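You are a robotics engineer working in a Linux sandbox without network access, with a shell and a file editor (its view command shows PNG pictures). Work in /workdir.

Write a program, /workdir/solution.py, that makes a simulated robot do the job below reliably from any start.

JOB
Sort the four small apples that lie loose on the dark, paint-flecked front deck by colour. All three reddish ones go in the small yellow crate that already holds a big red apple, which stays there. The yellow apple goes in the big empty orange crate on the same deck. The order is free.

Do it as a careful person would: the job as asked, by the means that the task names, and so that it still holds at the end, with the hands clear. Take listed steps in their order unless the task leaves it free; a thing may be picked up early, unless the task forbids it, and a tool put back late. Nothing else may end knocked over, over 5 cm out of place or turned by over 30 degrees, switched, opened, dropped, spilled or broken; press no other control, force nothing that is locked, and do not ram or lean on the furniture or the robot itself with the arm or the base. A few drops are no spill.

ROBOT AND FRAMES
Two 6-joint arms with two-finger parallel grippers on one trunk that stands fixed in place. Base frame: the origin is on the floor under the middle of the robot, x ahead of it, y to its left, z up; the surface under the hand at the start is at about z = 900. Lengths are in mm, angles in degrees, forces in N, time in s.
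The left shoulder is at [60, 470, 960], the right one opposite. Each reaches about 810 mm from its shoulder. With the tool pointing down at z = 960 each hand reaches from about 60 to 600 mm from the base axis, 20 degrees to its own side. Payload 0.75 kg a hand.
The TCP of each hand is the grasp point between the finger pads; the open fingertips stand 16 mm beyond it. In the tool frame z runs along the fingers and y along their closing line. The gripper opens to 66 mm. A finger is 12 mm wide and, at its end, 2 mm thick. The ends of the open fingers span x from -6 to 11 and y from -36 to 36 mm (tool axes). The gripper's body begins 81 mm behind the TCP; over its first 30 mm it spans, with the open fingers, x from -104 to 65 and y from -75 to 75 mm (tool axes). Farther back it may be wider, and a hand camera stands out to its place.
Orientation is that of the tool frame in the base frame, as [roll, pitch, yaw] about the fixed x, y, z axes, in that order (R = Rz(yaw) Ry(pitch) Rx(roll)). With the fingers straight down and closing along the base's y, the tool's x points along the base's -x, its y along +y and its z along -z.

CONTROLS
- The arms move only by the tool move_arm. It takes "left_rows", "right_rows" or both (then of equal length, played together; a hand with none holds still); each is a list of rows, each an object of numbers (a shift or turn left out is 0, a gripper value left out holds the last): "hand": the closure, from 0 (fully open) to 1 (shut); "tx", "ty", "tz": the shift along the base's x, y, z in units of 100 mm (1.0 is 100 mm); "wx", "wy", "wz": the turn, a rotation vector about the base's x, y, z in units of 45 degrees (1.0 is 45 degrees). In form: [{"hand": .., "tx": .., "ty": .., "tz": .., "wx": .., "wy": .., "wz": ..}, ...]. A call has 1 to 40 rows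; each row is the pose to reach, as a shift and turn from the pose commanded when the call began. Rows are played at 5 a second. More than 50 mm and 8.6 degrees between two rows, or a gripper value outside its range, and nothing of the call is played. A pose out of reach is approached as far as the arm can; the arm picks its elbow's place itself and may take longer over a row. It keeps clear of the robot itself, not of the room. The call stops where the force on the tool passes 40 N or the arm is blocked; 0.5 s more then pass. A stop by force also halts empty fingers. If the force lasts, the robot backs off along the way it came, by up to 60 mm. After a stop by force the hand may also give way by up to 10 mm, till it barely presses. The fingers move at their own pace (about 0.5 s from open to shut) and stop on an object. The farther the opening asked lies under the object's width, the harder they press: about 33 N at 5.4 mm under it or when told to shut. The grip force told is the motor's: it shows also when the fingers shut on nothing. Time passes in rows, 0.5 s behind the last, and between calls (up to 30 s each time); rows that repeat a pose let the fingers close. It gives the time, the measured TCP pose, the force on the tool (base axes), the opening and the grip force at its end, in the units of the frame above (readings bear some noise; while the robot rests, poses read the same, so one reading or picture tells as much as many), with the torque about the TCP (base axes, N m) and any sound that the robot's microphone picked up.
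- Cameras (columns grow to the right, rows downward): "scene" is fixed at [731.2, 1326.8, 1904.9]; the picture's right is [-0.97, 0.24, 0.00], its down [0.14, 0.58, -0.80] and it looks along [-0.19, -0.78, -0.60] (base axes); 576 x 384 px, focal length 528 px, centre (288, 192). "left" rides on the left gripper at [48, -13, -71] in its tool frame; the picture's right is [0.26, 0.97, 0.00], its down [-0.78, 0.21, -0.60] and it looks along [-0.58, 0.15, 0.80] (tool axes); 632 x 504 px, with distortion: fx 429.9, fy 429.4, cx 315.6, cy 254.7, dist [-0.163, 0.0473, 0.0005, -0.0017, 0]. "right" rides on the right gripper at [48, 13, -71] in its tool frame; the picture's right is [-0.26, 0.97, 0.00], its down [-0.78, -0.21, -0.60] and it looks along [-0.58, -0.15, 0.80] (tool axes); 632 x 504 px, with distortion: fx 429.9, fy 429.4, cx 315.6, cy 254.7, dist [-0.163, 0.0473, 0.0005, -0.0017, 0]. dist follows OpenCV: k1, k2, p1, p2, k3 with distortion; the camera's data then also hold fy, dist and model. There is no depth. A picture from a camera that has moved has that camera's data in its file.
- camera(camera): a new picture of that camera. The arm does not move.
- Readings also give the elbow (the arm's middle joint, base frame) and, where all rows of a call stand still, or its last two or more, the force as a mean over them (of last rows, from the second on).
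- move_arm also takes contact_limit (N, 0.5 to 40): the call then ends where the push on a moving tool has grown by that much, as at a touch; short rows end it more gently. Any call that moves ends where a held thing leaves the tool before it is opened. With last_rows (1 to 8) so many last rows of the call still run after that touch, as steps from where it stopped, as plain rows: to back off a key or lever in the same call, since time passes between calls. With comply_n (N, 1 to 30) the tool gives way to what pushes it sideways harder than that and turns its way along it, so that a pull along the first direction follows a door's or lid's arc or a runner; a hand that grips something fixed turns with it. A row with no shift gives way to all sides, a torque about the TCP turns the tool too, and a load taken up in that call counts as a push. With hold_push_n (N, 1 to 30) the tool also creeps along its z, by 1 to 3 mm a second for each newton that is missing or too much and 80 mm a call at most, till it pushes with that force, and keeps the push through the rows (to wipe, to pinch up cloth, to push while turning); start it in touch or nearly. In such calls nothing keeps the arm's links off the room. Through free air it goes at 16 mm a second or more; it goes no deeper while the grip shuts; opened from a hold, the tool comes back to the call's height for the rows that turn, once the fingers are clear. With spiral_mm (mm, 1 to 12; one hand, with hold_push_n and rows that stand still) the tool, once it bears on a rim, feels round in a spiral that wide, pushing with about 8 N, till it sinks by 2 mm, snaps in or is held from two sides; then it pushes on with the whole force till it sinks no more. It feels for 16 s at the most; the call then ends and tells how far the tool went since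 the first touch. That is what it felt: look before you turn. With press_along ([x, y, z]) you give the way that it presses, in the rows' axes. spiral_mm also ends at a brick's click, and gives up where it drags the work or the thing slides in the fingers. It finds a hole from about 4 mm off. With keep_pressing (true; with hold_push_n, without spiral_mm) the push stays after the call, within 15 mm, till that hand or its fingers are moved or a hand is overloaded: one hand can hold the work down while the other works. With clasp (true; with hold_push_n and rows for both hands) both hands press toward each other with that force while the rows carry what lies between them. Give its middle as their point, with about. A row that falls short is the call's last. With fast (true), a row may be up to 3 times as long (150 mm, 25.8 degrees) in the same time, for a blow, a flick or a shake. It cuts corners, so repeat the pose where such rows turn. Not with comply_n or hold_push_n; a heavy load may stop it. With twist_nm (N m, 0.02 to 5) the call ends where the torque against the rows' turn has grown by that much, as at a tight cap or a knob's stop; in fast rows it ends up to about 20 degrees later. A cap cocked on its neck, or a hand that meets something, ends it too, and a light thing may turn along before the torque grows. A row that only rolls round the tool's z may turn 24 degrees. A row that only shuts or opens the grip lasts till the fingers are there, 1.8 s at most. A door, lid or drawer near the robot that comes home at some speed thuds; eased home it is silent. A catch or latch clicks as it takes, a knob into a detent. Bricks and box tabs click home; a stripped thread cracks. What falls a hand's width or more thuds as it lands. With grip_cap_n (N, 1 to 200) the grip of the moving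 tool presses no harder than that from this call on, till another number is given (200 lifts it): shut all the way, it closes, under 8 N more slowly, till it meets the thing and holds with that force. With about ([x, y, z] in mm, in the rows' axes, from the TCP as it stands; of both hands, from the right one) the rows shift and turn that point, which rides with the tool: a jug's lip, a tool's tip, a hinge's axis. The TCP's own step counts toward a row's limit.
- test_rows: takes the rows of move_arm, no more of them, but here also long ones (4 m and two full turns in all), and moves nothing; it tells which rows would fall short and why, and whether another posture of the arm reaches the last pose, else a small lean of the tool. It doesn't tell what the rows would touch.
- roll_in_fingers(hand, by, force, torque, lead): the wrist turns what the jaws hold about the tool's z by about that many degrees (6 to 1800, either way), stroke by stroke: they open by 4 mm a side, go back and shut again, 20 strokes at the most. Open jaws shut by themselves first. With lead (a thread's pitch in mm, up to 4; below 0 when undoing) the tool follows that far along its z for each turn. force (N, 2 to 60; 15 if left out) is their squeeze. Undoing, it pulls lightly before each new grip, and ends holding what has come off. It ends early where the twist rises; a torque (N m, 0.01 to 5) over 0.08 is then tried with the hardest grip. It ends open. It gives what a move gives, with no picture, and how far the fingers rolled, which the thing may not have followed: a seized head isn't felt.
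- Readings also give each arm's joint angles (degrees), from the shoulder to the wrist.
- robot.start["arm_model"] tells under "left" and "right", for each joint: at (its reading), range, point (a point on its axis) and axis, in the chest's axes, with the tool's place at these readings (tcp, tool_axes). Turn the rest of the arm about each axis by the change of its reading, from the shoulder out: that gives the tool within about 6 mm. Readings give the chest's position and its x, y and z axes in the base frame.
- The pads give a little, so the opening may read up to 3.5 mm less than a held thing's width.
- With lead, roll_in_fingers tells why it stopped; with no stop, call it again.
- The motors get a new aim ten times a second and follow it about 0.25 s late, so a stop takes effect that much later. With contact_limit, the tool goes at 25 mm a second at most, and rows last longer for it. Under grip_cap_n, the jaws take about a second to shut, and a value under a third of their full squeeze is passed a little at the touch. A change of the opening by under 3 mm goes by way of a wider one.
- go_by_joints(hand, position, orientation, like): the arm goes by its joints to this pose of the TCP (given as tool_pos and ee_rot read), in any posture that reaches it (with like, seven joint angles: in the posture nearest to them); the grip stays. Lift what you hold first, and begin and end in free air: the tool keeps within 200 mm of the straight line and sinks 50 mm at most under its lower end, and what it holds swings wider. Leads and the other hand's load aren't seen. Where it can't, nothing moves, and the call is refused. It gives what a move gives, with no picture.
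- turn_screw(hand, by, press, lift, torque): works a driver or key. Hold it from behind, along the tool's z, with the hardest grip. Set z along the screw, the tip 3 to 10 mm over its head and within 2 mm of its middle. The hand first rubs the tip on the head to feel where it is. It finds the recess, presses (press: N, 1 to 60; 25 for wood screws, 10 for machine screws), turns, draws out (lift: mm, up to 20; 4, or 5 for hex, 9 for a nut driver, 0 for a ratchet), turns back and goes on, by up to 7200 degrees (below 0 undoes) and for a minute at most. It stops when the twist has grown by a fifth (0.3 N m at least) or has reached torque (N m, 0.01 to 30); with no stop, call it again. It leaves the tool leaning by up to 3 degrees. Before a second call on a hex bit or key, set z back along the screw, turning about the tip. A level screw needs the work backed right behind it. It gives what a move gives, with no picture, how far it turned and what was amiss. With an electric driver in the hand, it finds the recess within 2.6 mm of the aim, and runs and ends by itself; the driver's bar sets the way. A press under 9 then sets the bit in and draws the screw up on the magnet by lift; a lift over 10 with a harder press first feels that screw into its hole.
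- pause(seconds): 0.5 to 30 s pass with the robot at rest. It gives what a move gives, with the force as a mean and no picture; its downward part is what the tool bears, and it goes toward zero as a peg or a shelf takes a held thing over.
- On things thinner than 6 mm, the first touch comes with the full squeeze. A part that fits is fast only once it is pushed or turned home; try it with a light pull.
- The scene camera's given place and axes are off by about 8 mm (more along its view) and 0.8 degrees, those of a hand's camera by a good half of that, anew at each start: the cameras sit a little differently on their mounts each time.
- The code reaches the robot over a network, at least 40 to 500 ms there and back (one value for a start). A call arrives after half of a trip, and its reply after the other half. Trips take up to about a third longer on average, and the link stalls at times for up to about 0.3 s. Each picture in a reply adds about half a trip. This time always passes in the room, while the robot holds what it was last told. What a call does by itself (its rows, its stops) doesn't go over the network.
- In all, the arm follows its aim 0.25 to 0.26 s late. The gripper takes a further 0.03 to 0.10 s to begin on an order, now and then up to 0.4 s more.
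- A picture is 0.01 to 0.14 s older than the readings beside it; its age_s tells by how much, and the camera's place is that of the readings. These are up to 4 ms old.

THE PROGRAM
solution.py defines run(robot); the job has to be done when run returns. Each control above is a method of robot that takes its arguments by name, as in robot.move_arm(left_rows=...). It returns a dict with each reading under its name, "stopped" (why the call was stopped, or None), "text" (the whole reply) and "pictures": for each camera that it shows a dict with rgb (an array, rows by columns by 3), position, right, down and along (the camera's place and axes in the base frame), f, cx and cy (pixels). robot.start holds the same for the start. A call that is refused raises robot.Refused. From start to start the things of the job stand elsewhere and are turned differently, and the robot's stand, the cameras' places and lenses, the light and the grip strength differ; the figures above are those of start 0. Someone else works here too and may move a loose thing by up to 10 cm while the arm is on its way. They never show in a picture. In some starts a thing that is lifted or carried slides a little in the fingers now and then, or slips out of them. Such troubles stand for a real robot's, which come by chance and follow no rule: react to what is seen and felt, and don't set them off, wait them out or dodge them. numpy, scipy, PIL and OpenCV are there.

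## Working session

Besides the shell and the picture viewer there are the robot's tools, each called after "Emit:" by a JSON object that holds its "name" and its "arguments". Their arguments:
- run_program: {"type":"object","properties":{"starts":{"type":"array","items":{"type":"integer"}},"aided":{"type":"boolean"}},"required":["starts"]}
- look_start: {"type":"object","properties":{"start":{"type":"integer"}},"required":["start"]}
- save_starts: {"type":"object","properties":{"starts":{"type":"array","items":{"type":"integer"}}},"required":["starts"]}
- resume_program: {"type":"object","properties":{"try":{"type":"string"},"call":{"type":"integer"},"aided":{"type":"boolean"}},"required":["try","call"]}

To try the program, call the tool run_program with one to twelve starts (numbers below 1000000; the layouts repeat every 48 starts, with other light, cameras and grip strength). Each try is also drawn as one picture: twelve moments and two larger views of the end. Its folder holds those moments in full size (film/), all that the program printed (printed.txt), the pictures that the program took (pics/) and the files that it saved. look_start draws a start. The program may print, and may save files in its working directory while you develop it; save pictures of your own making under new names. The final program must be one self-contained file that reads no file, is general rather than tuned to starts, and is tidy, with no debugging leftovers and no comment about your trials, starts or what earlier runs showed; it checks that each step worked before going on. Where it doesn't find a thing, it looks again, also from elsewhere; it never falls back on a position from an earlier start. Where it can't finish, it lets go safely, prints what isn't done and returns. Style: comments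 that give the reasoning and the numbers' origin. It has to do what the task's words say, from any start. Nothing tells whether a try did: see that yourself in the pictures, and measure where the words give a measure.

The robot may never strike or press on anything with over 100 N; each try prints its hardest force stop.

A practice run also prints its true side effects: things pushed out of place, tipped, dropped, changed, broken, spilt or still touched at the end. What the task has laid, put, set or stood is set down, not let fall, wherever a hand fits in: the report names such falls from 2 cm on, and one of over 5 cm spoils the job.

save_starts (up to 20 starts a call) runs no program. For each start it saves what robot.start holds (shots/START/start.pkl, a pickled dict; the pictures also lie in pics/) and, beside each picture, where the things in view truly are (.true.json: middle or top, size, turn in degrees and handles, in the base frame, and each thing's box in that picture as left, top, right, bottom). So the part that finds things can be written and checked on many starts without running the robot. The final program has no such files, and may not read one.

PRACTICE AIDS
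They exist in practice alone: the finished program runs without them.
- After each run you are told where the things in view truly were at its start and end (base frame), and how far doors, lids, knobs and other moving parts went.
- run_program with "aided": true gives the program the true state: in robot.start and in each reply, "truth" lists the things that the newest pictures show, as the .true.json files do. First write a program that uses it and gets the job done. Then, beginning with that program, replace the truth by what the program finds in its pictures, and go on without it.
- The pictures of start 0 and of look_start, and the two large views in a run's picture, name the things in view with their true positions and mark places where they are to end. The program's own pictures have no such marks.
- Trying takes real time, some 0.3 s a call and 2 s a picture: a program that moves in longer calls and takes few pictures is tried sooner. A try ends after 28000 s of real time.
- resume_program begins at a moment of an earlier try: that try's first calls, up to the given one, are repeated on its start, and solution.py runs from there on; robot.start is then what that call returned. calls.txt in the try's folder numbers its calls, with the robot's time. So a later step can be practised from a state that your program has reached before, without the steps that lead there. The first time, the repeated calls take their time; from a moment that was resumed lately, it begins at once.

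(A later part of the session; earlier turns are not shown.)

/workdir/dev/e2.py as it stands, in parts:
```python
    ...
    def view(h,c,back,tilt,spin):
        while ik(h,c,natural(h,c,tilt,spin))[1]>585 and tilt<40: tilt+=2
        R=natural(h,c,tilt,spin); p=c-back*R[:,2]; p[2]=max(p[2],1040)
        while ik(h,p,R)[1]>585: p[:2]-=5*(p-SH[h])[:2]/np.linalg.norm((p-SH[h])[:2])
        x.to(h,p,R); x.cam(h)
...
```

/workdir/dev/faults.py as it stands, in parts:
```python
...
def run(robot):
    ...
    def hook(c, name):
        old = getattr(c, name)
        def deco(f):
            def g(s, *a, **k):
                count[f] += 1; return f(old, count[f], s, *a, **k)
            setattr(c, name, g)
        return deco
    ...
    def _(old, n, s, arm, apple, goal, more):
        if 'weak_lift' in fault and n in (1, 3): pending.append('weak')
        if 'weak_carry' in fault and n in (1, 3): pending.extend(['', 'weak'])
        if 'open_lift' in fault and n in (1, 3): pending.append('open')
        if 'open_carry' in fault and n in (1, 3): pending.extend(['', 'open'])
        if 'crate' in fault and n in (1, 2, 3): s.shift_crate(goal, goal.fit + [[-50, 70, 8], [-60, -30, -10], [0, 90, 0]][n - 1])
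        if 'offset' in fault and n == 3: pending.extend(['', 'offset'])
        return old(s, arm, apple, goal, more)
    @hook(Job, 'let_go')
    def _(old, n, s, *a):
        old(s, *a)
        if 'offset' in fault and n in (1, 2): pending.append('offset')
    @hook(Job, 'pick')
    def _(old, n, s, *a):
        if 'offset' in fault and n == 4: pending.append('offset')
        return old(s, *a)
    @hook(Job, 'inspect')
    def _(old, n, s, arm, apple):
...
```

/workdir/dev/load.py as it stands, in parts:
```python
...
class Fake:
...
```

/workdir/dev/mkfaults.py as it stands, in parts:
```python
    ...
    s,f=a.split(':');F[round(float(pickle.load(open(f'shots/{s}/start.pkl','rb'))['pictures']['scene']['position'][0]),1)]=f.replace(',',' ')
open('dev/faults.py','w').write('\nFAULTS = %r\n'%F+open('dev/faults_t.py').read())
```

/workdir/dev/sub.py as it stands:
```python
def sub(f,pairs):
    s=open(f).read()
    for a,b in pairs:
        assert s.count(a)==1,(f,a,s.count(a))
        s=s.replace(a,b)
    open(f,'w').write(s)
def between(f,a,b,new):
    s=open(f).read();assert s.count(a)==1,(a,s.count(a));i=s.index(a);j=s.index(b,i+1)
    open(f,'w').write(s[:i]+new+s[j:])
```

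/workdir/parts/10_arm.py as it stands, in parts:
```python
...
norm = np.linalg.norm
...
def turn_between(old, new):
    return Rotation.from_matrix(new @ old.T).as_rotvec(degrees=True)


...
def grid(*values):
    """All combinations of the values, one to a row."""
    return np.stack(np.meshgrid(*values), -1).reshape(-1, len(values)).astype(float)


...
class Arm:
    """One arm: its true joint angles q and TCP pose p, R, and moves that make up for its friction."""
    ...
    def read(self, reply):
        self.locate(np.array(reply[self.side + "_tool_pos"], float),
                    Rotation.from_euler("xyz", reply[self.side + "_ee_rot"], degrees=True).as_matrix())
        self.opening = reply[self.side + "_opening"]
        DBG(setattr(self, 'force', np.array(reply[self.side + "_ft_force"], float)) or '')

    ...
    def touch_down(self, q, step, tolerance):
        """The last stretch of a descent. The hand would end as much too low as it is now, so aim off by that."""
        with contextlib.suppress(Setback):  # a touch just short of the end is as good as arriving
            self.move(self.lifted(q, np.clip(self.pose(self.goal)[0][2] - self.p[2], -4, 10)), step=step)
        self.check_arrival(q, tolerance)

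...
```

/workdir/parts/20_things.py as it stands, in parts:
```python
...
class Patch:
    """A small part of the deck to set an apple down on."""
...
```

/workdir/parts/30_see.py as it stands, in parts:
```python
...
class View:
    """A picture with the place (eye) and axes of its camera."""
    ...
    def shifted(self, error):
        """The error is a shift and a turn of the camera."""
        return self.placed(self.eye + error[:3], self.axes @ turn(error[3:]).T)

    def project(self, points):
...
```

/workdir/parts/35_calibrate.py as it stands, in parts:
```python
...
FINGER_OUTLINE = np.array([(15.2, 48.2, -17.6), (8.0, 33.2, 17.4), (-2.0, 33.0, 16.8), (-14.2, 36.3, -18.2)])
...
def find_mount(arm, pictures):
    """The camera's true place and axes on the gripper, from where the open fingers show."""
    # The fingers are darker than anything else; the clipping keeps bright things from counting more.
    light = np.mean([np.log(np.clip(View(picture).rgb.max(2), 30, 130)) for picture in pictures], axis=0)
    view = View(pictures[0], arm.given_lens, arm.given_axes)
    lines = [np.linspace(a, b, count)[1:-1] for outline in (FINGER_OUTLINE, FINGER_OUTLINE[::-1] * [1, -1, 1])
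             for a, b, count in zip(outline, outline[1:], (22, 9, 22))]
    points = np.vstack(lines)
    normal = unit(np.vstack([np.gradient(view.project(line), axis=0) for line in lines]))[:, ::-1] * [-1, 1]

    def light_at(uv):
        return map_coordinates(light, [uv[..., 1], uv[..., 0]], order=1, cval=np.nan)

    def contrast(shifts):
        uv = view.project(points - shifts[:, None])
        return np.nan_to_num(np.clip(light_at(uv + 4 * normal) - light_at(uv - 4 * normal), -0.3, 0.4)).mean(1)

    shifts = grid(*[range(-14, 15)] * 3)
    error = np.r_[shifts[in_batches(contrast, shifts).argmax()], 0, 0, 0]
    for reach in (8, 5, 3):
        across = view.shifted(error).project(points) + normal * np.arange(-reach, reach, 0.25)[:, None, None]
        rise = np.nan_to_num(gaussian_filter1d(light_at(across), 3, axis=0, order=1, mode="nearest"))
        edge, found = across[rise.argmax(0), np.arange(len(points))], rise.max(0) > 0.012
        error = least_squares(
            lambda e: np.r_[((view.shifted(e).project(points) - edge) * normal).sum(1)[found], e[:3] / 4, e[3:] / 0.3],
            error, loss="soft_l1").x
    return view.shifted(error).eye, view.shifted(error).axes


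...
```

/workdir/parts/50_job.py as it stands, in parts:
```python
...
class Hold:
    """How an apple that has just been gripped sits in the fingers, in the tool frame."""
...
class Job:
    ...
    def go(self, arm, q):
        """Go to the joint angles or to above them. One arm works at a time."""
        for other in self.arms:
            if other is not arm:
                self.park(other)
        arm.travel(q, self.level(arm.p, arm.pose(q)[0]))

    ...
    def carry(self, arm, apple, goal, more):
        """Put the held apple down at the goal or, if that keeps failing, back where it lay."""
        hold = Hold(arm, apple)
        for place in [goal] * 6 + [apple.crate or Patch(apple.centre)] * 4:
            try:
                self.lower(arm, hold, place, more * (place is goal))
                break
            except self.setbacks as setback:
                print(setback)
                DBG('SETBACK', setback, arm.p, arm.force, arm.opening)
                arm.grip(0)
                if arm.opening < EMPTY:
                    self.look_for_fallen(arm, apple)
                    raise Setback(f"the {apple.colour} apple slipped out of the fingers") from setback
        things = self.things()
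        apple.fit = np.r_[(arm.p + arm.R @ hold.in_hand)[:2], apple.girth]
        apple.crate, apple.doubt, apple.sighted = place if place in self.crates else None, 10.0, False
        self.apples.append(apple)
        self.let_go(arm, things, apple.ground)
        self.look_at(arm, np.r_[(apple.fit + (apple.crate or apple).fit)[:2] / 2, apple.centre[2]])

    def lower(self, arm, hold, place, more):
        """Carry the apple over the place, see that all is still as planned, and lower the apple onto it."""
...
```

```bash
cd /workdir && python - <<'E'
import sys;sys.path.insert(0,'dev')
from sub import *
sub('parts/35_calibrate.py',[("""    shifts = grid(*[range(-14, 15)] * 3)
""","""    # A camera usually sits 3 mm off across its view and 6 mm along it; the search goes five times as far.
    shifts = grid(range(-15, 16), range(-15, 16), range(-30, 31, 2)) @ view.axes
"""),
("""    return view.shifted(error).eye, view.shifted(error).axes
""","""    DBG('mount', arm.side, error, np.mean((found & (np.abs(((view.shifted(error).project(points) - edge) * normal).sum(1)) < 1.5)).reshape(2, -1), 1) * 100)
    return view.shifted(error).eye, view.shifted(error).axes
""")])
E
cat > /tmp/m2.py <<'E'
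exec(open('/workdir/dev/load.py').read())
o=pickle.load(open('/tmp/m0.pkl','rb'));S=[]
def DBG(*a,**k):
    if a and a[0]=='mount':S.append(a[3])
for f in sorted(glob.glob('/tmp/mount/*.pkl')):
    st,P=pickle.load(open(f,'rb'))
    for s in P:
        if len(P[s])<4: continue
        arm=Arm(Fake(st),s);t=time.time();eye,axes=find_mount(arm,P[s])
        e=np.r_[eye-arm.given_lens,turn_between(arm.given_axes.T,axes.T)]
        d=norm(e[:3]-o[f[11:-4],s][:3])
        if d>.5 or S[-1].min()<75:print(f[11:-4],s,e,o[f[11:-4],s],S[-1],'%.1f'%(time.time()-t))
print(np.percentile(np.min(S,1),[0,1,5,25,50]))
E
python /tmp/m2.py
```

```text
015_start101 right [-1.5  0.9 -0.6  0.2  0.2  0.4] [-1.5  0.9 -0.6  0.2  0.2  0.4] [97.9 63.8] 0.7
015_start103 right [  5.3  -0.3 -11.3   0.2   0.1   0.1] [  5.2  -0.3 -11.4   0.2   0.2   0. ] [87.2 74.5] 0.5
015_start112 left [-9.1 -4.2  1.3 -0.   0.1 -0.5] [-9.1 -4.2  1.3 -0.   0.2 -0.4] [89.4 70.2] 0.5
015_start50 left [-0.5 -2.2 -0.9 -0.3 -0.1 -0.3] [-0.5 -2.1 -0.9 -0.3 -0.1 -0.3] [89.4 72.3] 0.5
015_start98 left [-4.  -1.8  2.6  0.   0.3  0.2] [-4.1 -2.1  2.7 -0.1  0.3  0.1] [74.5 57.4] 0.8
015_start98 right [ 1.4  7.2  0.3 -0.   0.1  0.3] [ 1.4  7.3  0.3 -0.   0.1  0.3] [95.7 68.1] 0.8
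015_start99 right [ 4.9  4.8 -8.5  0.2  0.1  0.4] [ 4.9  4.7 -8.6  0.2  0.1  0.3] [93.6 70.2] 0.7
016_start100 right [-2.3  5.4  6.3  0.2  0.   0.4] [-2.3  5.4  6.3  0.2  0.   0.4] [87.2 61.7] 0.7
016_start102 right [ 5.1 -2.  -4.   0.2 -0.1  0.4] [ 5.1 -2.  -4.   0.2 -0.1  0.4] [91.5 72.3] 0.7
016_start105 left [-12.    2.9   2.   -0.1  -0.1  -0.1] [-12.    2.8   2.   -0.1  -0.1  -0.1] [95.7 68.1] 0.7
016_start105 right [-3.5  1.4  5.8 -0.1 -0.1  0.1] [-3.4  1.4  5.8 -0.1 -0.1  0.1] [55.3 61.7] 0.7
016_start107 left [-0.5  2.3 -0.2 -0.1  0.1 -0.3] [-0.5  2.3 -0.2 -0.1  0.1 -0.3] [97.9 68.1] 0.6
016_start107 right [ 0.4 -0.5  3.3  0.4 -0.1  0.4] [ 0.5 -0.5  3.3  0.4 -0.1  0.4] [93.6 61.7] 0.5
016_start109 left [-1.6  0.9 -0.1  0.5  0.1 -0.1] [-1.5 -0.1 -0.   0.2 -0.3 -0.6] [66.  59.6] 0.6
016_start112 left [-9.2 -4.3  1.3 -0.1  0.2 -0.5] [-9.1 -4.1  1.3 -0.   0.2 -0.4] [91.5 63.8] 0.6
016_start113 right [-1.8 -2.2  5.3 -0.1 -0.   0.1] [-1.8 -2.4  5.1 -0.2  0.   0.1] [51.1 70.2] 0.8
016_start115 right [-0.   1.2 -0.9 -0.1 -0.   0.2] [-0.1  1.2 -0.9 -0.1 -0.   0.2] [57.4 61.7] 0.7
016_start97 right [-1.2  1.  -6.1 -0.1 -0.2  0.2] [-1.2  1.  -6.1 -0.1 -0.2  0.2] [93.6 70.2] 0.7
017_start145 left [-4.5  2.   2.8 -0.2  0.1 -0.1] [-4.4  2.   2.8 -0.2  0.1 -0.1] [72.3 87.2] 0.7
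017_start148 right [-0.9  1.8 -1.4  0.2 -0.1 -0. ] [-0.8  1.9 -1.3  0.2 -0.2  0. ] [76.6 63.8] 0.7
017_start150 left [-6.7 -0.6 10.9 -0.1  0.1  0.4] [-6.7 -0.6 10.9 -0.1  0.1  0.4] [72.3 80.9] 0.8
017_start150 right [-0.9 -2.5 -1.2 -0.4 -0.1  0.5] [-1.  -2.4 -1.2 -0.3  0.   0.6] [63.8 68.1] 0.7
017_start153 right [-4.8 -5.6  4.  -0.1 -0.   0.1] [-4.8 -5.6  3.9 -0.1 -0.   0.1] [59.6 76.6] 0.8
017_start155 left [ 0.7 -0.6 -2.2 -0.2 -0.1  0.6] [ 0.8 -0.6 -2.2 -0.2 -0.1  0.6] [100.   57.4] 0.8
017_start155 right [-6.9 -0.3  2.3  0.1 -0.   0.1] [-7.  -0.3  1.8  0.1 -0.   0.1] [59.6 66. ] 0.8
017_start159 right [-6.7 -1.   3.7 -0.4 -0.   0.5] [-6.7 -0.6  3.9 -0.3 -0.   0.7] [89.4 61.7] 0.8
017_start163 right [-3.8 -1.5  2.4 -0.2  0.2 -0.1] [-3.7 -1.2  2.4 -0.1  0.   0. ] [57.4 63.8] 0.8
017_start21 right [-1.4  3.9 -5.8  0.1 -0.  -0.1] [-1.4  3.9 -5.8  0.2 -0.  -0.1] [36.2 78.7] 0.7
017_start23 right [ 2.2  0.1  0.2 -0.2  0.4  0.5] [ 2.2  0.1  0.2 -0.2  0.4  0.5] [70.2 76.6] 0.7
017_start97 right [-1.2  0.9 -6.1 -0.1 -0.2  0.1] [-1.2  1.  -6.1 -0.1 -0.2  0.2] [93.6 70.2] 0.7
018_start193 right [-0.8  3.4  0.4 -0.1 -0.5  0.3] [-0.8  3.3  0.4 -0.1 -0.5  0.3] [95.7 74.5] 0.8
018_start198 right [-2.5  0.9 -3.9 -0.2  0.2  0.2] [-2.3  1.1 -3.1 -0.3 -0.1  0.5] [59.6 63.8] 0.8
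018_start25 right [-6.1 -2.2  6.9  0.   0.   0.1] [-6.4 -1.1  6.9  0.4 -0.2  0.7] [59.6 68.1] 0.8
018_start26 right [ 2.7 -1.2 -3.1  0.2  0.5 -0.6] [ 1.8 -0.3 -3.9  0.5  0.9 -0.1] [48.9 59.6] 0.8
018_start27 left [-3.9  1.3  6.5  0.4 -0.2  0.1] [-3.9  1.3  6.5  0.4 -0.2  0.1] [87.2 63.8] 0.8
018_start27 right [ 0.6  1.  -2.9  0.7  0.2  0.6] [ 0.6  1.1 -2.9  0.7  0.2  0.6] [85.1 63.8] 0.7
018_start28 left [ 3.2 -4.2  1.4  0.2  0.  -0.4] [ 3.2 -4.2  1.4  0.2  0.  -0.4] [97.9 74.5] 0.8
018_start29 left [-5.1  3.3 -4.3 -0.1  0.3 -0.2] [-5.2  3.2 -4.3 -0.2  0.3 -0.2] [59.6 76.6] 0.8
018_start29 right [ 0.2  1.6 -4.7  0.1 -0.1  0.4] [ 0.2  1.6 -4.7  0.1 -0.1  0.4] [97.9 74.5] 0.8
018_start30 right [-6.6  1.8 12.5  0.1 -0.   0.2] [-6.6  1.8 12.5  0.1 -0.   0.2] [91.5 74.5] 0.6
019_start101 right [-1.5  1.1 -0.6  0.3  0.2  0.4] [-1.5  1.1 -0.6  0.3  0.2  0.5] [91.5 63.8] 0.8
019_start107 left [-0.3  3.2  0.   0.2  0.2  0.2] [-0.3  3.   0.   0.1  0.1  0.1] [95.7 59.6] 0.8
019_start107 right [ 0.6 -0.8  3.2  0.3 -0.2  0.3] [ 0.6 -0.8  3.2  0.3 -0.2  0.3] [78.7 68.1] 0.8
019_start120 right [-2.5 -1.3  3.6 -0.1  0.9  0.2] [-2.5 -1.3  3.6 -0.1  0.9  0.2] [93.6 66. ] 0.8
019_start193 right [-0.8  3.3  0.2 -0.  -0.4  0.3] [-0.9  3.3  0.2 -0.  -0.4  0.3] [95.7 70.2] 0.8
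019_start24 right [ 4.4 -0.5 -5.4  0.1 -0.2  0.3] [ 4.5 -0.6 -5.4  0.  -0.2  0.2] [83. 66.] 0.8
019_start72 right [-9.6 -0.3  6.9 -0.1  0.5  0.3] [-9.6 -0.4  6.9 -0.1  0.5  0.3] [59.6 61.7] 0.7
019_start74 right [-2.3 -8.3  3.3 -0.   0.   0.2] [-2.3 -8.4  3.3 -0.1 -0.   0.2] [66.  72.3] 0.7
019_start75 left [-1.5  1.  -0.2 -0.1  0.2 -0.1] [-1.5  1.  -0.1 -0.1  0.2 -0.1] [95.7 72.3] 0.8
019_start75 right [-1.1 -0.2  1.5  0.4  0.2  0.7] [-1.1 -0.2  1.5  0.4  0.2  0.7] [91.5 61.7] 0.8
019_start98 left [-4.  -1.8  2.6 -0.   0.3  0.2] [-4.  -1.9  2.6 -0.   0.2  0.2] [80.9 57.4] 0.8
019_start98 right [ 1.4  7.2  0.2 -0.1  0.1  0.3] [ 1.4  7.2  0.3 -0.1  0.1  0.3] [97.9 72.3] 0.8
020_start144 left [ 2.1 -3.3 -5.2 -0.1 -0.2 -0.5] [ 2.1 -3.3 -5.2 -0.1 -0.2 -0.5] [ 72.3 100. ] 0.7
020_start144 right [ 4.3 -1.7  1.1 -0.2  0.6  0.7] [ 4.3 -1.7  1.1 -0.2  0.6  0.7] [100.   61.7] 0.7
020_start146 left [-1.  -1.3 -2.2 -0.1 -0.2  0.1] [-0.9 -1.3 -2.2 -0.1 -0.3  0.1] [87.2 72.3] 0.7
020_start147 right [-4.4  1.  -0.3  0.3  0.3  0.2] [-4.4  1.  -0.3  0.3  0.3  0.1] [59.6 61.7] 0.7
020_start151 left [-6.3 -0.1  6.  -0.4 -0.1 -0.4] [-6.3 -0.2  6.  -0.5 -0.1 -0.4] [66.  87.2] 0.5
020_start151 right [-5.  -1.8 -1.7  0.1  0.2 -0. ] [-4.9 -1.9 -1.8  0.1  0.2 -0. ] [61.7 63.8] 0.6
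020_start156 left [-10.1  -0.    7.6   0.1   0.1  -0.2] [-9.9 -0.5  8.9  0.1 -0.2 -0.6] [51.1 61.7] 0.6
020_start156 right [-8.3 -1.7  9.6  0.2  0.4  0.1] [-8.2 -1.8  9.7  0.2  0.4  0. ] [59.6 61.7] 0.7
020_start157 right [-6.4 -3.2  3.6 -0.3  0.2  0.1] [-6.5 -2.7  3.5 -0.1  0.1  0.4] [59.6 72.3] 0.7
020_start158 right [-0.5  0.8  2.2  0.3  0.3  0.5] [-0.5  0.8  2.2  0.3  0.3  0.5] [93.6 68.1] 0.6
020_start160 right [-4.7  2.9 -2.4  0.1 -0.2  0.3] [-4.7  2.9 -2.4  0.1 -0.2  0.3] [95.7 74.5] 0.7
021_start110 left [-1.7  0.1 -3.2  0.3  0.9 -0. ] [-1.6 -0.6 -3.8  0.1  0.4 -0.4] [63.8 59.6] 0.6
021_start110 right [-6.5 -2.7 17.2  0.8  0.1 -0.1] [ 6.9 -9.2  1.3  0.  -1.2  0.3] [70.2 68.1] 0.6
021_start112 left [-9.  -4.   1.3  0.   0.2 -0.3] [-9.2 -4.   1.3  0.   0.3 -0.4] [91.5 66. ] 0.7
021_start68 right [-3.1  1.8  7.5  0.2  0.1  0.4] [-3.1  1.8  7.5  0.2  0.1  0.4] [93.6 72.3] 0.7
021_start69 right [-0.2  1.2  2.9  0.   0.3 -0.1] [-0.2  1.2  2.9  0.   0.3 -0.1] [76.6 70.2] 0.7
021_start70 left [-1.4 -1.6  1.3  0.1  0.2 -0.7] [-1.4 -1.6  1.3  0.1  0.2 -0.7] [66.  97.9] 0.7
021_start70 right [-4.4 -0.7  3.7  0.3 -0.  -0.2] [-4.4 -0.7  3.7  0.3 -0.  -0.2] [59.6 72.3] 0.7
021_start73 right [-2.6 -0.5 -0.3  0.5  0.8  0.5] [-2.4 -0.8 -0.3  0.4  0.6  0.4] [85.1 61.7] 0.7
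021_start79 left [-3.6  2.8  2.7 -0.1  0.3 -0.1] [-3.5  2.8  2.7 -0.1  0.2 -0.1] [68.1 76.6] 0.6
021_start79 right [1.9 3.2 2.6 0.1 0.  0.4] [1.8 3.3 2.6 0.1 0.  0.5] [59.6 85.1] 0.6
021_start99 right [ 4.8  4.8 -8.5  0.2  0.1  0.4] [ 4.8  4.8 -8.6  0.2  0.1  0.4] [93.6 70.2] 0.7
[36.2 50.2 57.4 66.  76.6]
```

```bash
cd /workdir && cat > /tmp/m3.py <<'E'
exec(open('/workdir/dev/load.py').read())
ims=[]
for name in sys.argv[1:]:
    run,s=name.split(':');st,P=pickle.load(open('/tmp/mount/%s.pkl'%run,'rb'));arm=Arm(Fake(st),s)
    eye,axes=find_mount(arm,P[s])
    v=View(P[s][0],eye,axes)
    im=np.ascontiguousarray(P[s][1]['rgb'][...,::-1])
    for o in(FINGER_OUTLINE,FINGER_OUTLINE*[1,-1,1]):
        for a,b in zip(o,o[1:]):
            for q in v.project(np.linspace(a,b,12)):cv2.circle(im,tuple(q.round().astype(int)),2,(0,255,0),-1)
    ims.append(im)
cv2.imwrite('g.png',util.grid(ims,3))
E
python /tmp/m3.py 017_start21:right 018_start26:right 020_start156:left 016_start113:right 021_start110:right 016_start105:right
```

```text
(no output)
```

View /workdir/g.png

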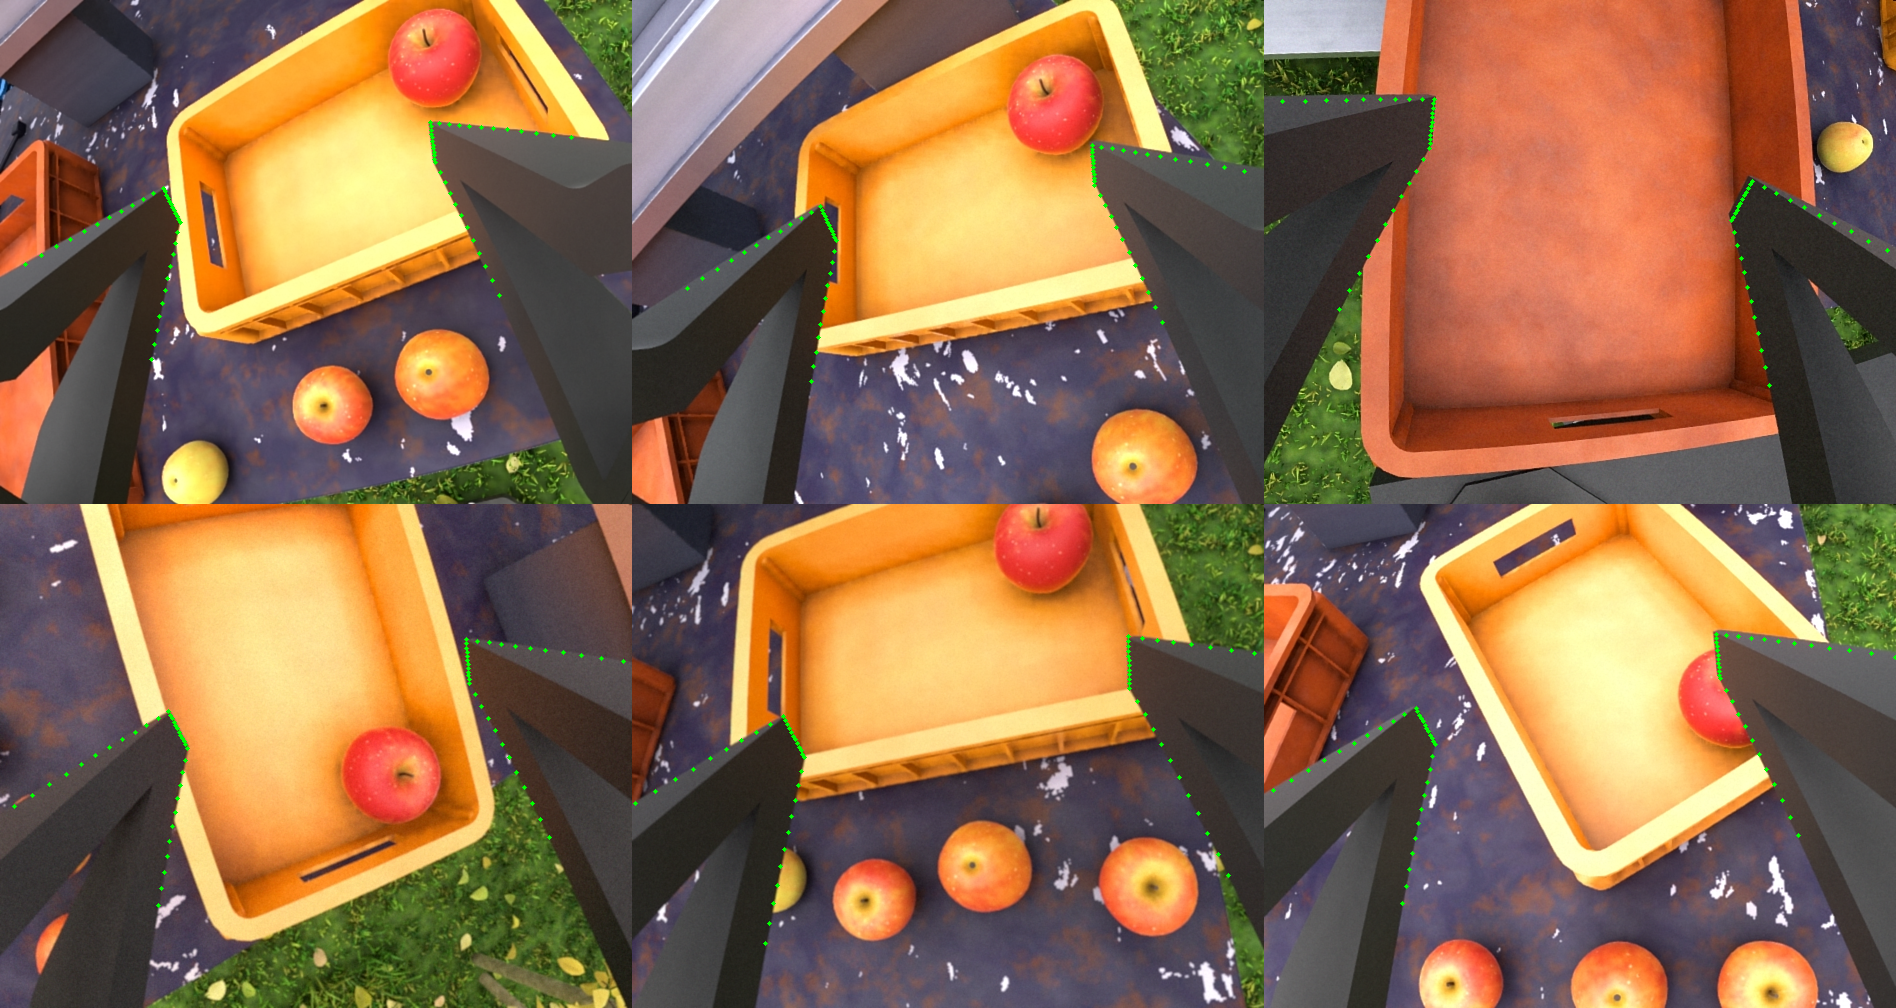

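```bash
cd /workdir && grep -c "slid" runs/0{17,18,19,20,21}_*/printed.txt | grep -v ':0'; grep -H "slid\|slipped" runs/0{17,18,19,20,21}_*/printed.txt | grep -v start110; grep -H FAULT runs/0{19,20,21}_*/printed.txt | grep -v none
```

```text
runs/017_start148/printed.txt:1
runs/017_start97/printed.txt:1
runs/018_start145/printed.txt:1
runs/018_start198/printed.txt:1
runs/018_start26/printed.txt:1
runs/018_start27/printed.txt:1
runs/018_start28/printed.txt:1
runs/018_start29/printed.txt:1
runs/019_start101/printed.txt:2
runs/019_start193/printed.txt:2
runs/019_start289/printed.txt:1
runs/019_start337/printed.txt:1
runs/019_start98/printed.txt:3
runs/020_start144/printed.txt:1
runs/020_start147/printed.txt:1
runs/020_start149/printed.txt:1
runs/020_start158/printed.txt:1
runs/021_start103/printed.txt:1
runs/021_start110/printed.txt:20
runs/021_start79/printed.txt:2
runs/021_start99/printed.txt:1
runs/017_start148/printed.txt:the apple has slid by 7 mm in the fingers
runs/017_start97/printed.txt:the apple has slid by 9 mm in the fingers
runs/018_start145/printed.txt:the apple has slid by 6 mm in the fingers
runs/018_start198/printed.txt:the apple has slid by 4 mm in the fingers
runs/018_start26/printed.txt:the apple has slid by 4 mm in the fingers
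runs/018_start27/printed.txt:the apple has slid by 6 mm in the fingers
runs/018_start28/printed.txt:the apple has slid by 4 mm in the fingers
runs/018_start29/printed.txt:the apple has slid by 4 mm in the fingers
runs/019_start101/printed.txt:the apple has slid by 6 mm in the fingers
runs/019_start101/printed.txt:the apple has slid by 15 mm in the fingers
runs/019_start193/printed.txt:the apple has slid by 9 mm in the fingers
runs/019_start193/printed.txt:the apple has slid by 4 mm in the fingers
runs/019_start289/printed.txt:the apple has slid by 4 mm in the fingers
runs/019_start337/printed.txt:the apple has slid by 5 mm in the fingers
runs/019_start98/printed.txt:the apple has slid by 4 mm in the fingers
runs/019_start98/printed.txt:the apple has slid by 4 mm in the fingers
runs/019_start98/printed.txt:the apple has slid by 5 mm in the fingers
runs/020_start144/printed.txt:the apple has slid by 4 mm in the fingers
runs/020_start147/printed.txt:the apple has slid by 4 mm in the fingers
runs/020_start149/printed.txt:the apple has slid by 4 mm in the fingers
runs/020_start158/printed.txt:the apple has slid by 8 mm in the fingers
runs/021_start103/printed.txt:the yellow apple slipped out of the fingers
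runs/021_start103/printed.txt:the red apple slipped out of the fingers
runs/021_start103/printed.txt:the apple has slid by 4 mm in the fingers
runs/021_start79/printed.txt:the apple has slid by 5 mm in the fingers
runs/021_start79/printed.txt:the apple has slid by 5 mm in the fingers
runs/021_start99/printed.txt:the apple has slid by 5 mm in the fingers
runs/019_start101/printed.txt:FAULT ['open_lift']
runs/019_start104/printed.txt:FAULT ['shift']
runs/019_start107/printed.txt:FAULT ['offset']
runs/019_start98/printed.txt:FAULT ['offset']
runs/020_start104/printed.txt:FAULT ['shift']
runs/021_start103/printed.txt:FAULT ['open_carry']
runs/021_start106/printed.txt:FAULT ['jam']
runs/021_start110/printed.txt:FAULT ['relay']
runs/021_start112/printed.txt:FAULT ['blind']
runs/021_start96/printed.txt:FAULT ['weak_carry']
runs/021_start99/printed.txt:FAULT ['crate']
```

```bash
cd /workdir && python - <<'E'
import sys;sys.path.insert(0,'dev')
from sub import *
sub('parts/50_job.py',[("""        hold = Hold(arm, apple)
        for place in [goal] * 6 + [apple.crate or Patch(apple.centre)] * 4:
            try:
                self.lower(arm, hold, place, more * (place is goal))
                break
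""","""        hold, taken_at = Hold(arm, apple), arm.goal
        for onward in [True] * 6 + [False] * 4:
            try:
                if onward:
                    self.lower(arm, hold, goal, more)
                    apple.crate = goal if goal in self.crates else None
                else:
                    self.go(arm, taken_at)
                    arm.touch_down(taken_at, step=5, tolerance=19)
                break
"""),
("""        apple.crate, apple.doubt, apple.sighted = place if place in self.crates else None, 10.0, False
""","""        apple.doubt, apple.sighted = 10.0, False
""")])
sub('dev/faults_t.py',[("""    @hook(Job, 'let_go')
""","""    @hook(Job, 'lower')
    def _(old, n, s, arm, hold, *a):
        if 'slides' in fault and 2 <= n < 8: hold.shown = hold.shown + [0, 8, 0]; hold.in_hand = hold.in_hand + [0, 8, 0]
        return old(s, arm, hold, *a)
    @hook(Job, 'let_go')
""")])
E
cat dev/mkfaults.py; python dev/mkfaults.py 110:relay 108:slides 105:slides 114:weak_lift && ./build.sh dev/faults.py
```

```text
import sys,pickle
F={}
for a in sys.argv[1:]:
    s,f=a.split(':');F[round(float(pickle.load(open(f'shots/{s}/start.pkl','rb'))['pictures']['scene']['position'][0]),1)]=f.replace(',',' ')
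open('dev/faults.py','w').write('\nFAULTS = %r\n'%F+open('dev/faults_t.py').read())
```

Emit:
{"name": "run_program", "arguments": {"starts": [110,108,105,114,217,218,219,220,221,222,223,241], "aided": true}}

```text
start 110: the program ran to its end; ended at 431 s after 193 calls; force stops 0; side effects: none; picture: runs/022_start110/film.png
truly, at the start (base frame, mm): undersized apple middle [436.0, -94.0, 929.0], turned 87.0 degrees; yellow picking crate middle [651.0, -170.0, 942.0], turned 90.0 degrees; undersized apple middle [423.0, -290.0, 929.0], turned 61.0 degrees; undersized apple middle [453.0, -180.0, 931.0], turned 90.0 degrees; undersized apple middle [462.0, 13.0, 927.0], turned 42.0 degrees; crate middle [537.0, 405.0, 950.0], turned -20.0 degrees; apple middle [701.0, -271.0, 945.0], turned 90.0 degrees
truly, at the end (base frame, mm): undersized apple middle [609.0, -259.0, 936.0], turned 121.0 degrees; yellow picking crate middle [651.0, -170.0, 942.0], turned 90.0 degrees; undersized apple middle [669.0, -178.0, 936.0], turned 55.0 degrees; undersized apple middle [598.0, -177.0, 938.0], turned 27.0 degrees; undersized apple middle [526.0, 465.0, 934.0], turned 77.0 degrees; crate middle [537.0, 405.0, 950.0], turned -20.0 degrees; apple middle [701.0, -271.0, 945.0], turned 90.0 degrees
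FAULT ['relay']
All four apples are sorted.

start 108: the program ran to its end; ended at 471 s after 220 calls; force stops 0; side effects: none; picture: runs/022_start108/film.png
truly, at the start (base frame, mm): undersized apple middle [465.0, -199.0, 929.0], turned 178.0 degrees; yellow picking crate middle [672.0, -281.0, 942.0], turned 77.0 degrees; undersized apple middle [459.0, -381.0, 929.0], turned 90.0 degrees; undersized apple middle [446.0, -295.0, 931.0], turned -104.0 degrees; undersized apple middle [468.0, 53.0, 927.0], turned 121.0 degrees; crate middle [472.0, 365.0, 950.0], turned 172.0 degrees; apple middle [697.0, -391.0, 945.0], turned 77.0 degrees
truly, at the end (base frame, mm): undersized apple middle [629.0, -261.0, 936.0], turned -123.0 degrees; yellow picking crate middle [672.0, -281.0, 942.0], turned 77.0 degrees; undersized apple middle [624.0, -347.0, 936.0], turned 102.0 degrees; undersized apple middle [696.0, -213.0, 938.0], turned -136.0 degrees; undersized apple middle [472.0, 388.0, 934.0], turned 152.0 degrees; crate middle [472.0, 365.0, 950.0], turned 172.0 degrees; apple middle [697.0, -390.0, 945.0], turned 77.0 degrees
FAULT ['slides']
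the apple has slid by 6 mm in the fingers
the apple has slid by 8 mm in the fingers
the apple has slid by 8 mm in the fingers
the apple has slid by 8 mm in the fingers
the apple has slid by 8 mm in the fingers
the apple has slid by 8 mm in the fingers
the apple has slid by 8 mm in the fingers
All four apples are sorted.

start 105: the program ran to its end; ended at 476 s after 220 calls; force stops 0; side effects: none; picture: runs/022_start105/film.png
truly, at the start (base frame, mm): undersized apple middle [400.0, 7.0, 929.0], turned 53.0 degrees; yellow picking crate middle [683.0, -96.0, 942.0], turned 33.0 degrees; undersized apple middle [416.0, -212.0, 929.0], turned 148.0 degrees; undersized apple middle [407.0, -111.0, 931.0], turned -62.0 degrees; undersized apple middle [406.0, 128.0, 927.0], turned 128.0 degrees; crate middle [624.0, 473.0, 950.0], turned -100.0 degrees; apple middle [626.0, -193.0, 945.0], turned 33.0 degrees
truly, at the end (base frame, mm): undersized apple middle [699.0, -77.0, 936.0], turned 30.0 degrees; yellow picking crate middle [683.0, -96.0, 942.0], turned 33.0 degrees; undersized apple middle [639.0, -98.0, 936.0], turned 161.0 degrees; undersized apple middle [571.0, -110.0, 938.0], turned 52.0 degrees; undersized apple middle [599.0, 538.0, 934.0], turned 158.0 degrees; crate middle [624.0, 473.0, 950.0], turned -100.0 degrees; apple middle [626.0, -193.0, 945.0], turned 33.0 degrees
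FAULT ['slides']
the apple has slid by 4 mm in the fingers
the apple has slid by 8 mm in the fingers
the apple has slid by 8 mm in the fingers
the apple has slid by 8 mm in the fingers
the apple has slid by 8 mm in the fingers
the apple has slid by 9 mm in the fingers
the apple has slid by 8 mm in the fingers
All four apples are sorted.

start 114: the program ran to its end; ended at 439 s after 163 calls; force stops 0; side effects: none; picture: runs/022_start114/film.png
truly, at the start (base frame, mm): undersized apple middle [408.0, -37.0, 929.0], turned -30.0 degrees; yellow picking crate middle [600.0, -143.0, 942.0], turned 90.0 degrees; undersized apple middle [394.0, -281.0, 929.0], turned 66.0 degrees; undersized apple middle [390.0, -174.0, 931.0], turned 177.0 degrees; undersized apple middle [402.0, 71.0, 927.0], turned -76.0 degrees; crate middle [626.0, 320.0, 950.0], turned 174.0 degrees; apple middle [650.0, -244.0, 945.0], turned 90.0 degrees
truly, at the end (base frame, mm): undersized apple middle [567.0, -219.0, 936.0], turned -90.0 degrees; yellow picking crate middle [600.0, -143.0, 942.0], turned 90.0 degrees; undersized apple middle [582.0, -158.0, 936.0], turned 84.0 degrees; undersized apple middle [560.0, -77.0, 938.0], turned -150.0 degrees; undersized apple middle [575.0, 288.0, 934.0], turned -41.0 degrees; crate middle [626.0, 320.0, 950.0], turned 174.0 degrees; apple middle [650.0, -244.0, 945.0], turned 90.0 degrees
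FAULT ['weak_lift']
All four apples are sorted.

start 217: the program ran to its end; ended at 453 s after 171 calls; force stops 1, the hardest at 40 N; side effects: none; picture: runs/022_start217/film.png
truly, at the start (base frame, mm): undersized apple middle [484.0, -131.0, 929.0], turned 90.0 degrees; yellow picking crate middle [685.0, -220.0, 942.0], turned 90.0 degrees; undersized apple middle [499.0, -346.0, 929.0], turned 55.0 degrees; undersized apple middle [466.0, -232.0, 931.0], turned -133.0 degrees; undersized apple middle [501.0, -15.0, 927.0], turned 15.0 degrees; crate middle [588.0, 307.0, 950.0], turned -84.0 degrees; apple middle [735.0, -321.0, 945.0], turned 90.0 degrees
truly, at the end (base frame, mm): undersized apple middle [643.0, -303.0, 936.0], turned 116.0 degrees; yellow picking crate middle [685.0, -220.0, 942.0], turned 90.0 degrees; undersized apple middle [696.0, -214.0, 936.0], turned 69.0 degrees; undersized apple middle [633.0, -225.0, 938.0], turned -154.0 degrees; undersized apple middle [626.0, 191.0, 934.0], turned 18.0 degrees; crate middle [588.0, 307.0, 950.0], turned -84.0 degrees; apple middle [735.0, -321.0, 945.0], turned 90.0 degrees
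FAULT ['none']
the apple has slid by 6 mm in the fingers
All four apples are sorted.

start 218: the program ran to its end; ended at 384 s after 154 calls; force stops 0; side effects: none; picture: runs/022_start218/film.png
truly, at the start (base frame, mm): undersized apple middle [460.0, -138.0, 929.0], turned -113.0 degrees; yellow picking crate middle [739.0, -207.0, 942.0], turned 70.0 degrees; undersized apple middle [459.0, -311.0, 929.0], turned -98.0 degrees; undersized apple middle [487.0, -230.0, 931.0], turned 90.0 degrees; undersized apple middle [486.0, 85.0, 927.0], turned -17.0 degrees; crate middle [565.0, 356.0, 950.0], turned -171.0 degrees; apple middle [751.0, -319.0, 945.0], turned 70.0 degrees
truly, at the end (base frame, mm): undersized apple middle [752.0, -215.0, 936.0], turned -78.0 degrees; yellow picking crate middle [739.0, -207.0, 942.0], turned 70.0 degrees; undersized apple middle [693.0, -196.0, 936.0], turned -170.0 degrees; undersized apple middle [665.0, -271.0, 938.0], turned 6.0 degrees; undersized apple middle [460.0, 283.0, 934.0], turned 5.0 degrees; crate middle [565.0, 356.0, 950.0], turned -171.0 degrees; apple middle [751.0, -319.0, 945.0], turned 70.0 degrees
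FAULT ['none']
All four apples are sorted.

start 219: the program ran to its end; ended at 376 s after 166 calls; force stops 0; side effects: none; picture: runs/022_start219/film.png
truly, at the start (base frame, mm): undersized apple middle [483.0, -110.0, 929.0], turned -11.0 degrees; yellow picking crate middle [701.0, -220.0, 942.0], turned 90.0 degrees; undersized apple middle [480.0, -345.0, 929.0], turned -86.0 degrees; undersized apple middle [490.0, -243.0, 931.0], turned 78.0 degrees; undersized apple middle [503.0, -19.0, 927.0], turned -13.0 degrees; crate middle [658.0, 331.0, 950.0], turned -176.0 degrees; apple middle [751.0, -321.0, 945.0], turned 90.0 degrees
truly, at the end (base frame, mm): undersized apple middle [660.0, -285.0, 936.0], turned 19.0 degrees; yellow picking crate middle [701.0, -220.0, 942.0], turned 90.0 degrees; undersized apple middle [719.0, -146.0, 936.0], turned -83.0 degrees; undersized apple middle [715.0, -222.0, 938.0], turned 59.0 degrees; undersized apple middle [592.0, 331.0, 934.0], turned 20.0 degrees; crate middle [658.0, 331.0, 950.0], turned -176.0 degrees; apple middle [751.0, -321.0, 945.0], turned 90.0 degrees
FAULT ['none']
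All four apples are sorted.

start 220: the program ran to its end; ended at 349 s after 160 calls; force stops 0; side effects: none; picture: runs/022_start220/film.png
truly, at the start (base frame, mm): undersized apple middle [416.0, -96.0, 929.0], turned 170.0 degrees; yellow picking crate middle [679.0, -242.0, 942.0], turned 4.0 degrees; undersized apple middle [434.0, -330.0, 929.0], turned 90.0 degrees; undersized apple middle [440.0, -250.0, 931.0], turned 5.0 degrees; undersized apple middle [428.0, 25.0, 927.0], turned -66.0 degrees; crate middle [528.0, 368.0, 950.0], turned -23.0 degrees; apple middle [582.0, -298.0, 945.0], turned 4.0 degrees
truly, at the end (base frame, mm): undersized apple middle [610.0, -204.0, 936.0], turned 176.0 degrees; yellow picking crate middle [679.0, -242.0, 942.0], turned 4.0 degrees; undersized apple middle [736.0, -238.0, 936.0], turned 24.0 degrees; undersized apple middle [679.0, -182.0, 938.0], turned 66.0 degrees; undersized apple middle [540.0, 328.0, 934.0], turned -35.0 degrees; crate middle [528.0, 368.0, 950.0], turned -23.0 degrees; apple middle [582.0, -298.0, 945.0], turned 4.0 degrees
FAULT ['none']
a closer look shows no red apple there
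All four apples are sorted.

start 221: the program ran to its end; ended at 410 s after 179 calls; force stops 0; side effects: none; picture: runs/022_start221/film.png
truly, at the start (base frame, mm): undersized apple middle [469.0, -100.0, 929.0], turned 80.0 degrees; yellow picking crate middle [684.0, -170.0, 942.0], turned 90.0 degrees; undersized apple middle [460.0, -301.0, 929.0], turned 127.0 degrees; undersized apple middle [497.0, -186.0, 931.0], turned 7.0 degrees; undersized apple middle [463.0, 109.0, 927.0], turned 14.0 degrees; crate middle [672.0, 378.0, 950.0], turned 171.0 degrees; apple middle [734.0, -271.0, 945.0], turned 90.0 degrees
truly, at the end (base frame, mm): undersized apple middle [640.0, -270.0, 936.0], turned -37.0 degrees; yellow picking crate middle [684.0, -170.0, 942.0], turned 90.0 degrees; undersized apple middle [689.0, -130.0, 936.0], turned 133.0 degrees; undersized apple middle [649.0, -186.0, 938.0], turned 39.0 degrees; undersized apple middle [587.0, 433.0, 934.0], turned 47.0 degrees; crate middle [672.0, 378.0, 950.0], turned 171.0 degrees; apple middle [734.0, -271.0, 945.0], turned 90.0 degrees
FAULT ['none']
a closer look shows no red apple there
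a closer look shows no red apple there
All four apples are sorted.

start 222: the program ran to its end; ended at 461 s after 173 calls; force stops 0; side effects: none; picture: runs/022_start222/film.png
truly, at the start (base frame, mm): undersized apple middle [477.0, -92.0, 929.0], turned -167.0 degrees; yellow picking crate middle [681.0, -170.0, 942.0], turned 90.0 degrees; undersized apple middle [461.0, -308.0, 929.0], turned -23.0 degrees; undersized apple middle [483.0, -180.0, 931.0], turned 90.0 degrees; undersized apple middle [453.0, 64.0, 927.0], turned 28.0 degrees; crate middle [541.0, 458.0, 950.0], turned 168.0 degrees; apple middle [731.0, -271.0, 945.0], turned 90.0 degrees
truly, at the end (base frame, mm): undersized apple middle [632.0, -263.0, 936.0], turned 103.0 degrees; yellow picking crate middle [681.0, -170.0, 942.0], turned 90.0 degrees; undersized apple middle [692.0, -168.0, 936.0], turned 67.0 degrees; undersized apple middle [624.0, -185.0, 938.0], turned 25.0 degrees; undersized apple middle [604.0, 456.0, 934.0], turned 79.0 degrees; crate middle [541.0, 458.0, 950.0], turned 168.0 degrees; apple middle [731.0, -271.0, 945.0], turned 90.0 degrees
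FAULT ['none']
the apple has slid by 4 mm in the fingers
the apple has slid by 8 mm in the fingers
All four apples are sorted.

start 223: the program ran to its end; ended at 374 s after 168 calls; force stops 0; side effects: none; picture: runs/022_start223/film.png
truly, at the start (base frame, mm): undersized apple middle [402.0, -60.0, 929.0], turned 105.0 degrees; yellow picking crate middle [663.0, -169.0, 942.0], turned 34.0 degrees; undersized apple middle [370.0, -308.0, 929.0], turned 117.0 degrees; undersized apple middle [383.0, -189.0, 931.0], turned -123.0 degrees; undersized apple middle [389.0, 99.0, 927.0], turned 112.0 degrees; crate middle [617.0, 340.0, 950.0], turned 90.0 degrees; apple middle [607.0, -267.0, 945.0], turned 34.0 degrees
truly, at the end (base frame, mm): undersized apple middle [586.0, -180.0, 936.0], turned 128.0 degrees; yellow picking crate middle [663.0, -169.0, 942.0], turned 34.0 degrees; undersized apple middle [720.0, -189.0, 936.0], turned 103.0 degrees; undersized apple middle [649.0, -140.0, 938.0], turned -124.0 degrees; undersized apple middle [601.0, 459.0, 934.0], turned 121.0 degrees; crate middle [617.0, 340.0, 950.0], turned 90.0 degrees; apple middle [607.0, -267.0, 945.0], turned 34.0 degrees
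FAULT ['none']
the apple has slid by 5 mm in the fingers
All four apples are sorted.

start 241: the program ran to its end; ended at 401 s after 167 calls; force stops 0; side effects: none; picture: runs/022_start241/film.png
truly, at the start (base frame, mm): undersized apple middle [502.0, -78.0, 929.0], turned 161.0 degrees; yellow picking crate middle [729.0, -170.0, 942.0], turned 90.0 degrees; undersized apple middle [502.0, -302.0, 929.0], turned -71.0 degrees; undersized apple middle [532.0, -169.0, 931.0], turned 6.0 degrees; undersized apple middle [517.0, 39.0, 927.0], turned -83.0 degrees; crate middle [646.0, 463.0, 950.0], turned -179.0 degrees; apple middle [779.0, -271.0, 945.0], turned 90.0 degrees
truly, at the end (base frame, mm): undersized apple middle [737.0, -175.0, 936.0], turned 150.0 degrees; yellow picking crate middle [729.0, -170.0, 942.0], turned 90.0 degrees; undersized apple middle [656.0, -178.0, 936.0], turned -70.0 degrees; undersized apple middle [690.0, -263.0, 938.0], turned 18.0 degrees; undersized apple middle [565.0, 397.0, 934.0], turned -46.0 degrees; crate middle [646.0, 463.0, 950.0], turned -179.0 degrees; apple middle [779.0, -271.0, 945.0], turned 90.0 degrees
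FAULT ['none']
All four apples are sorted.
```

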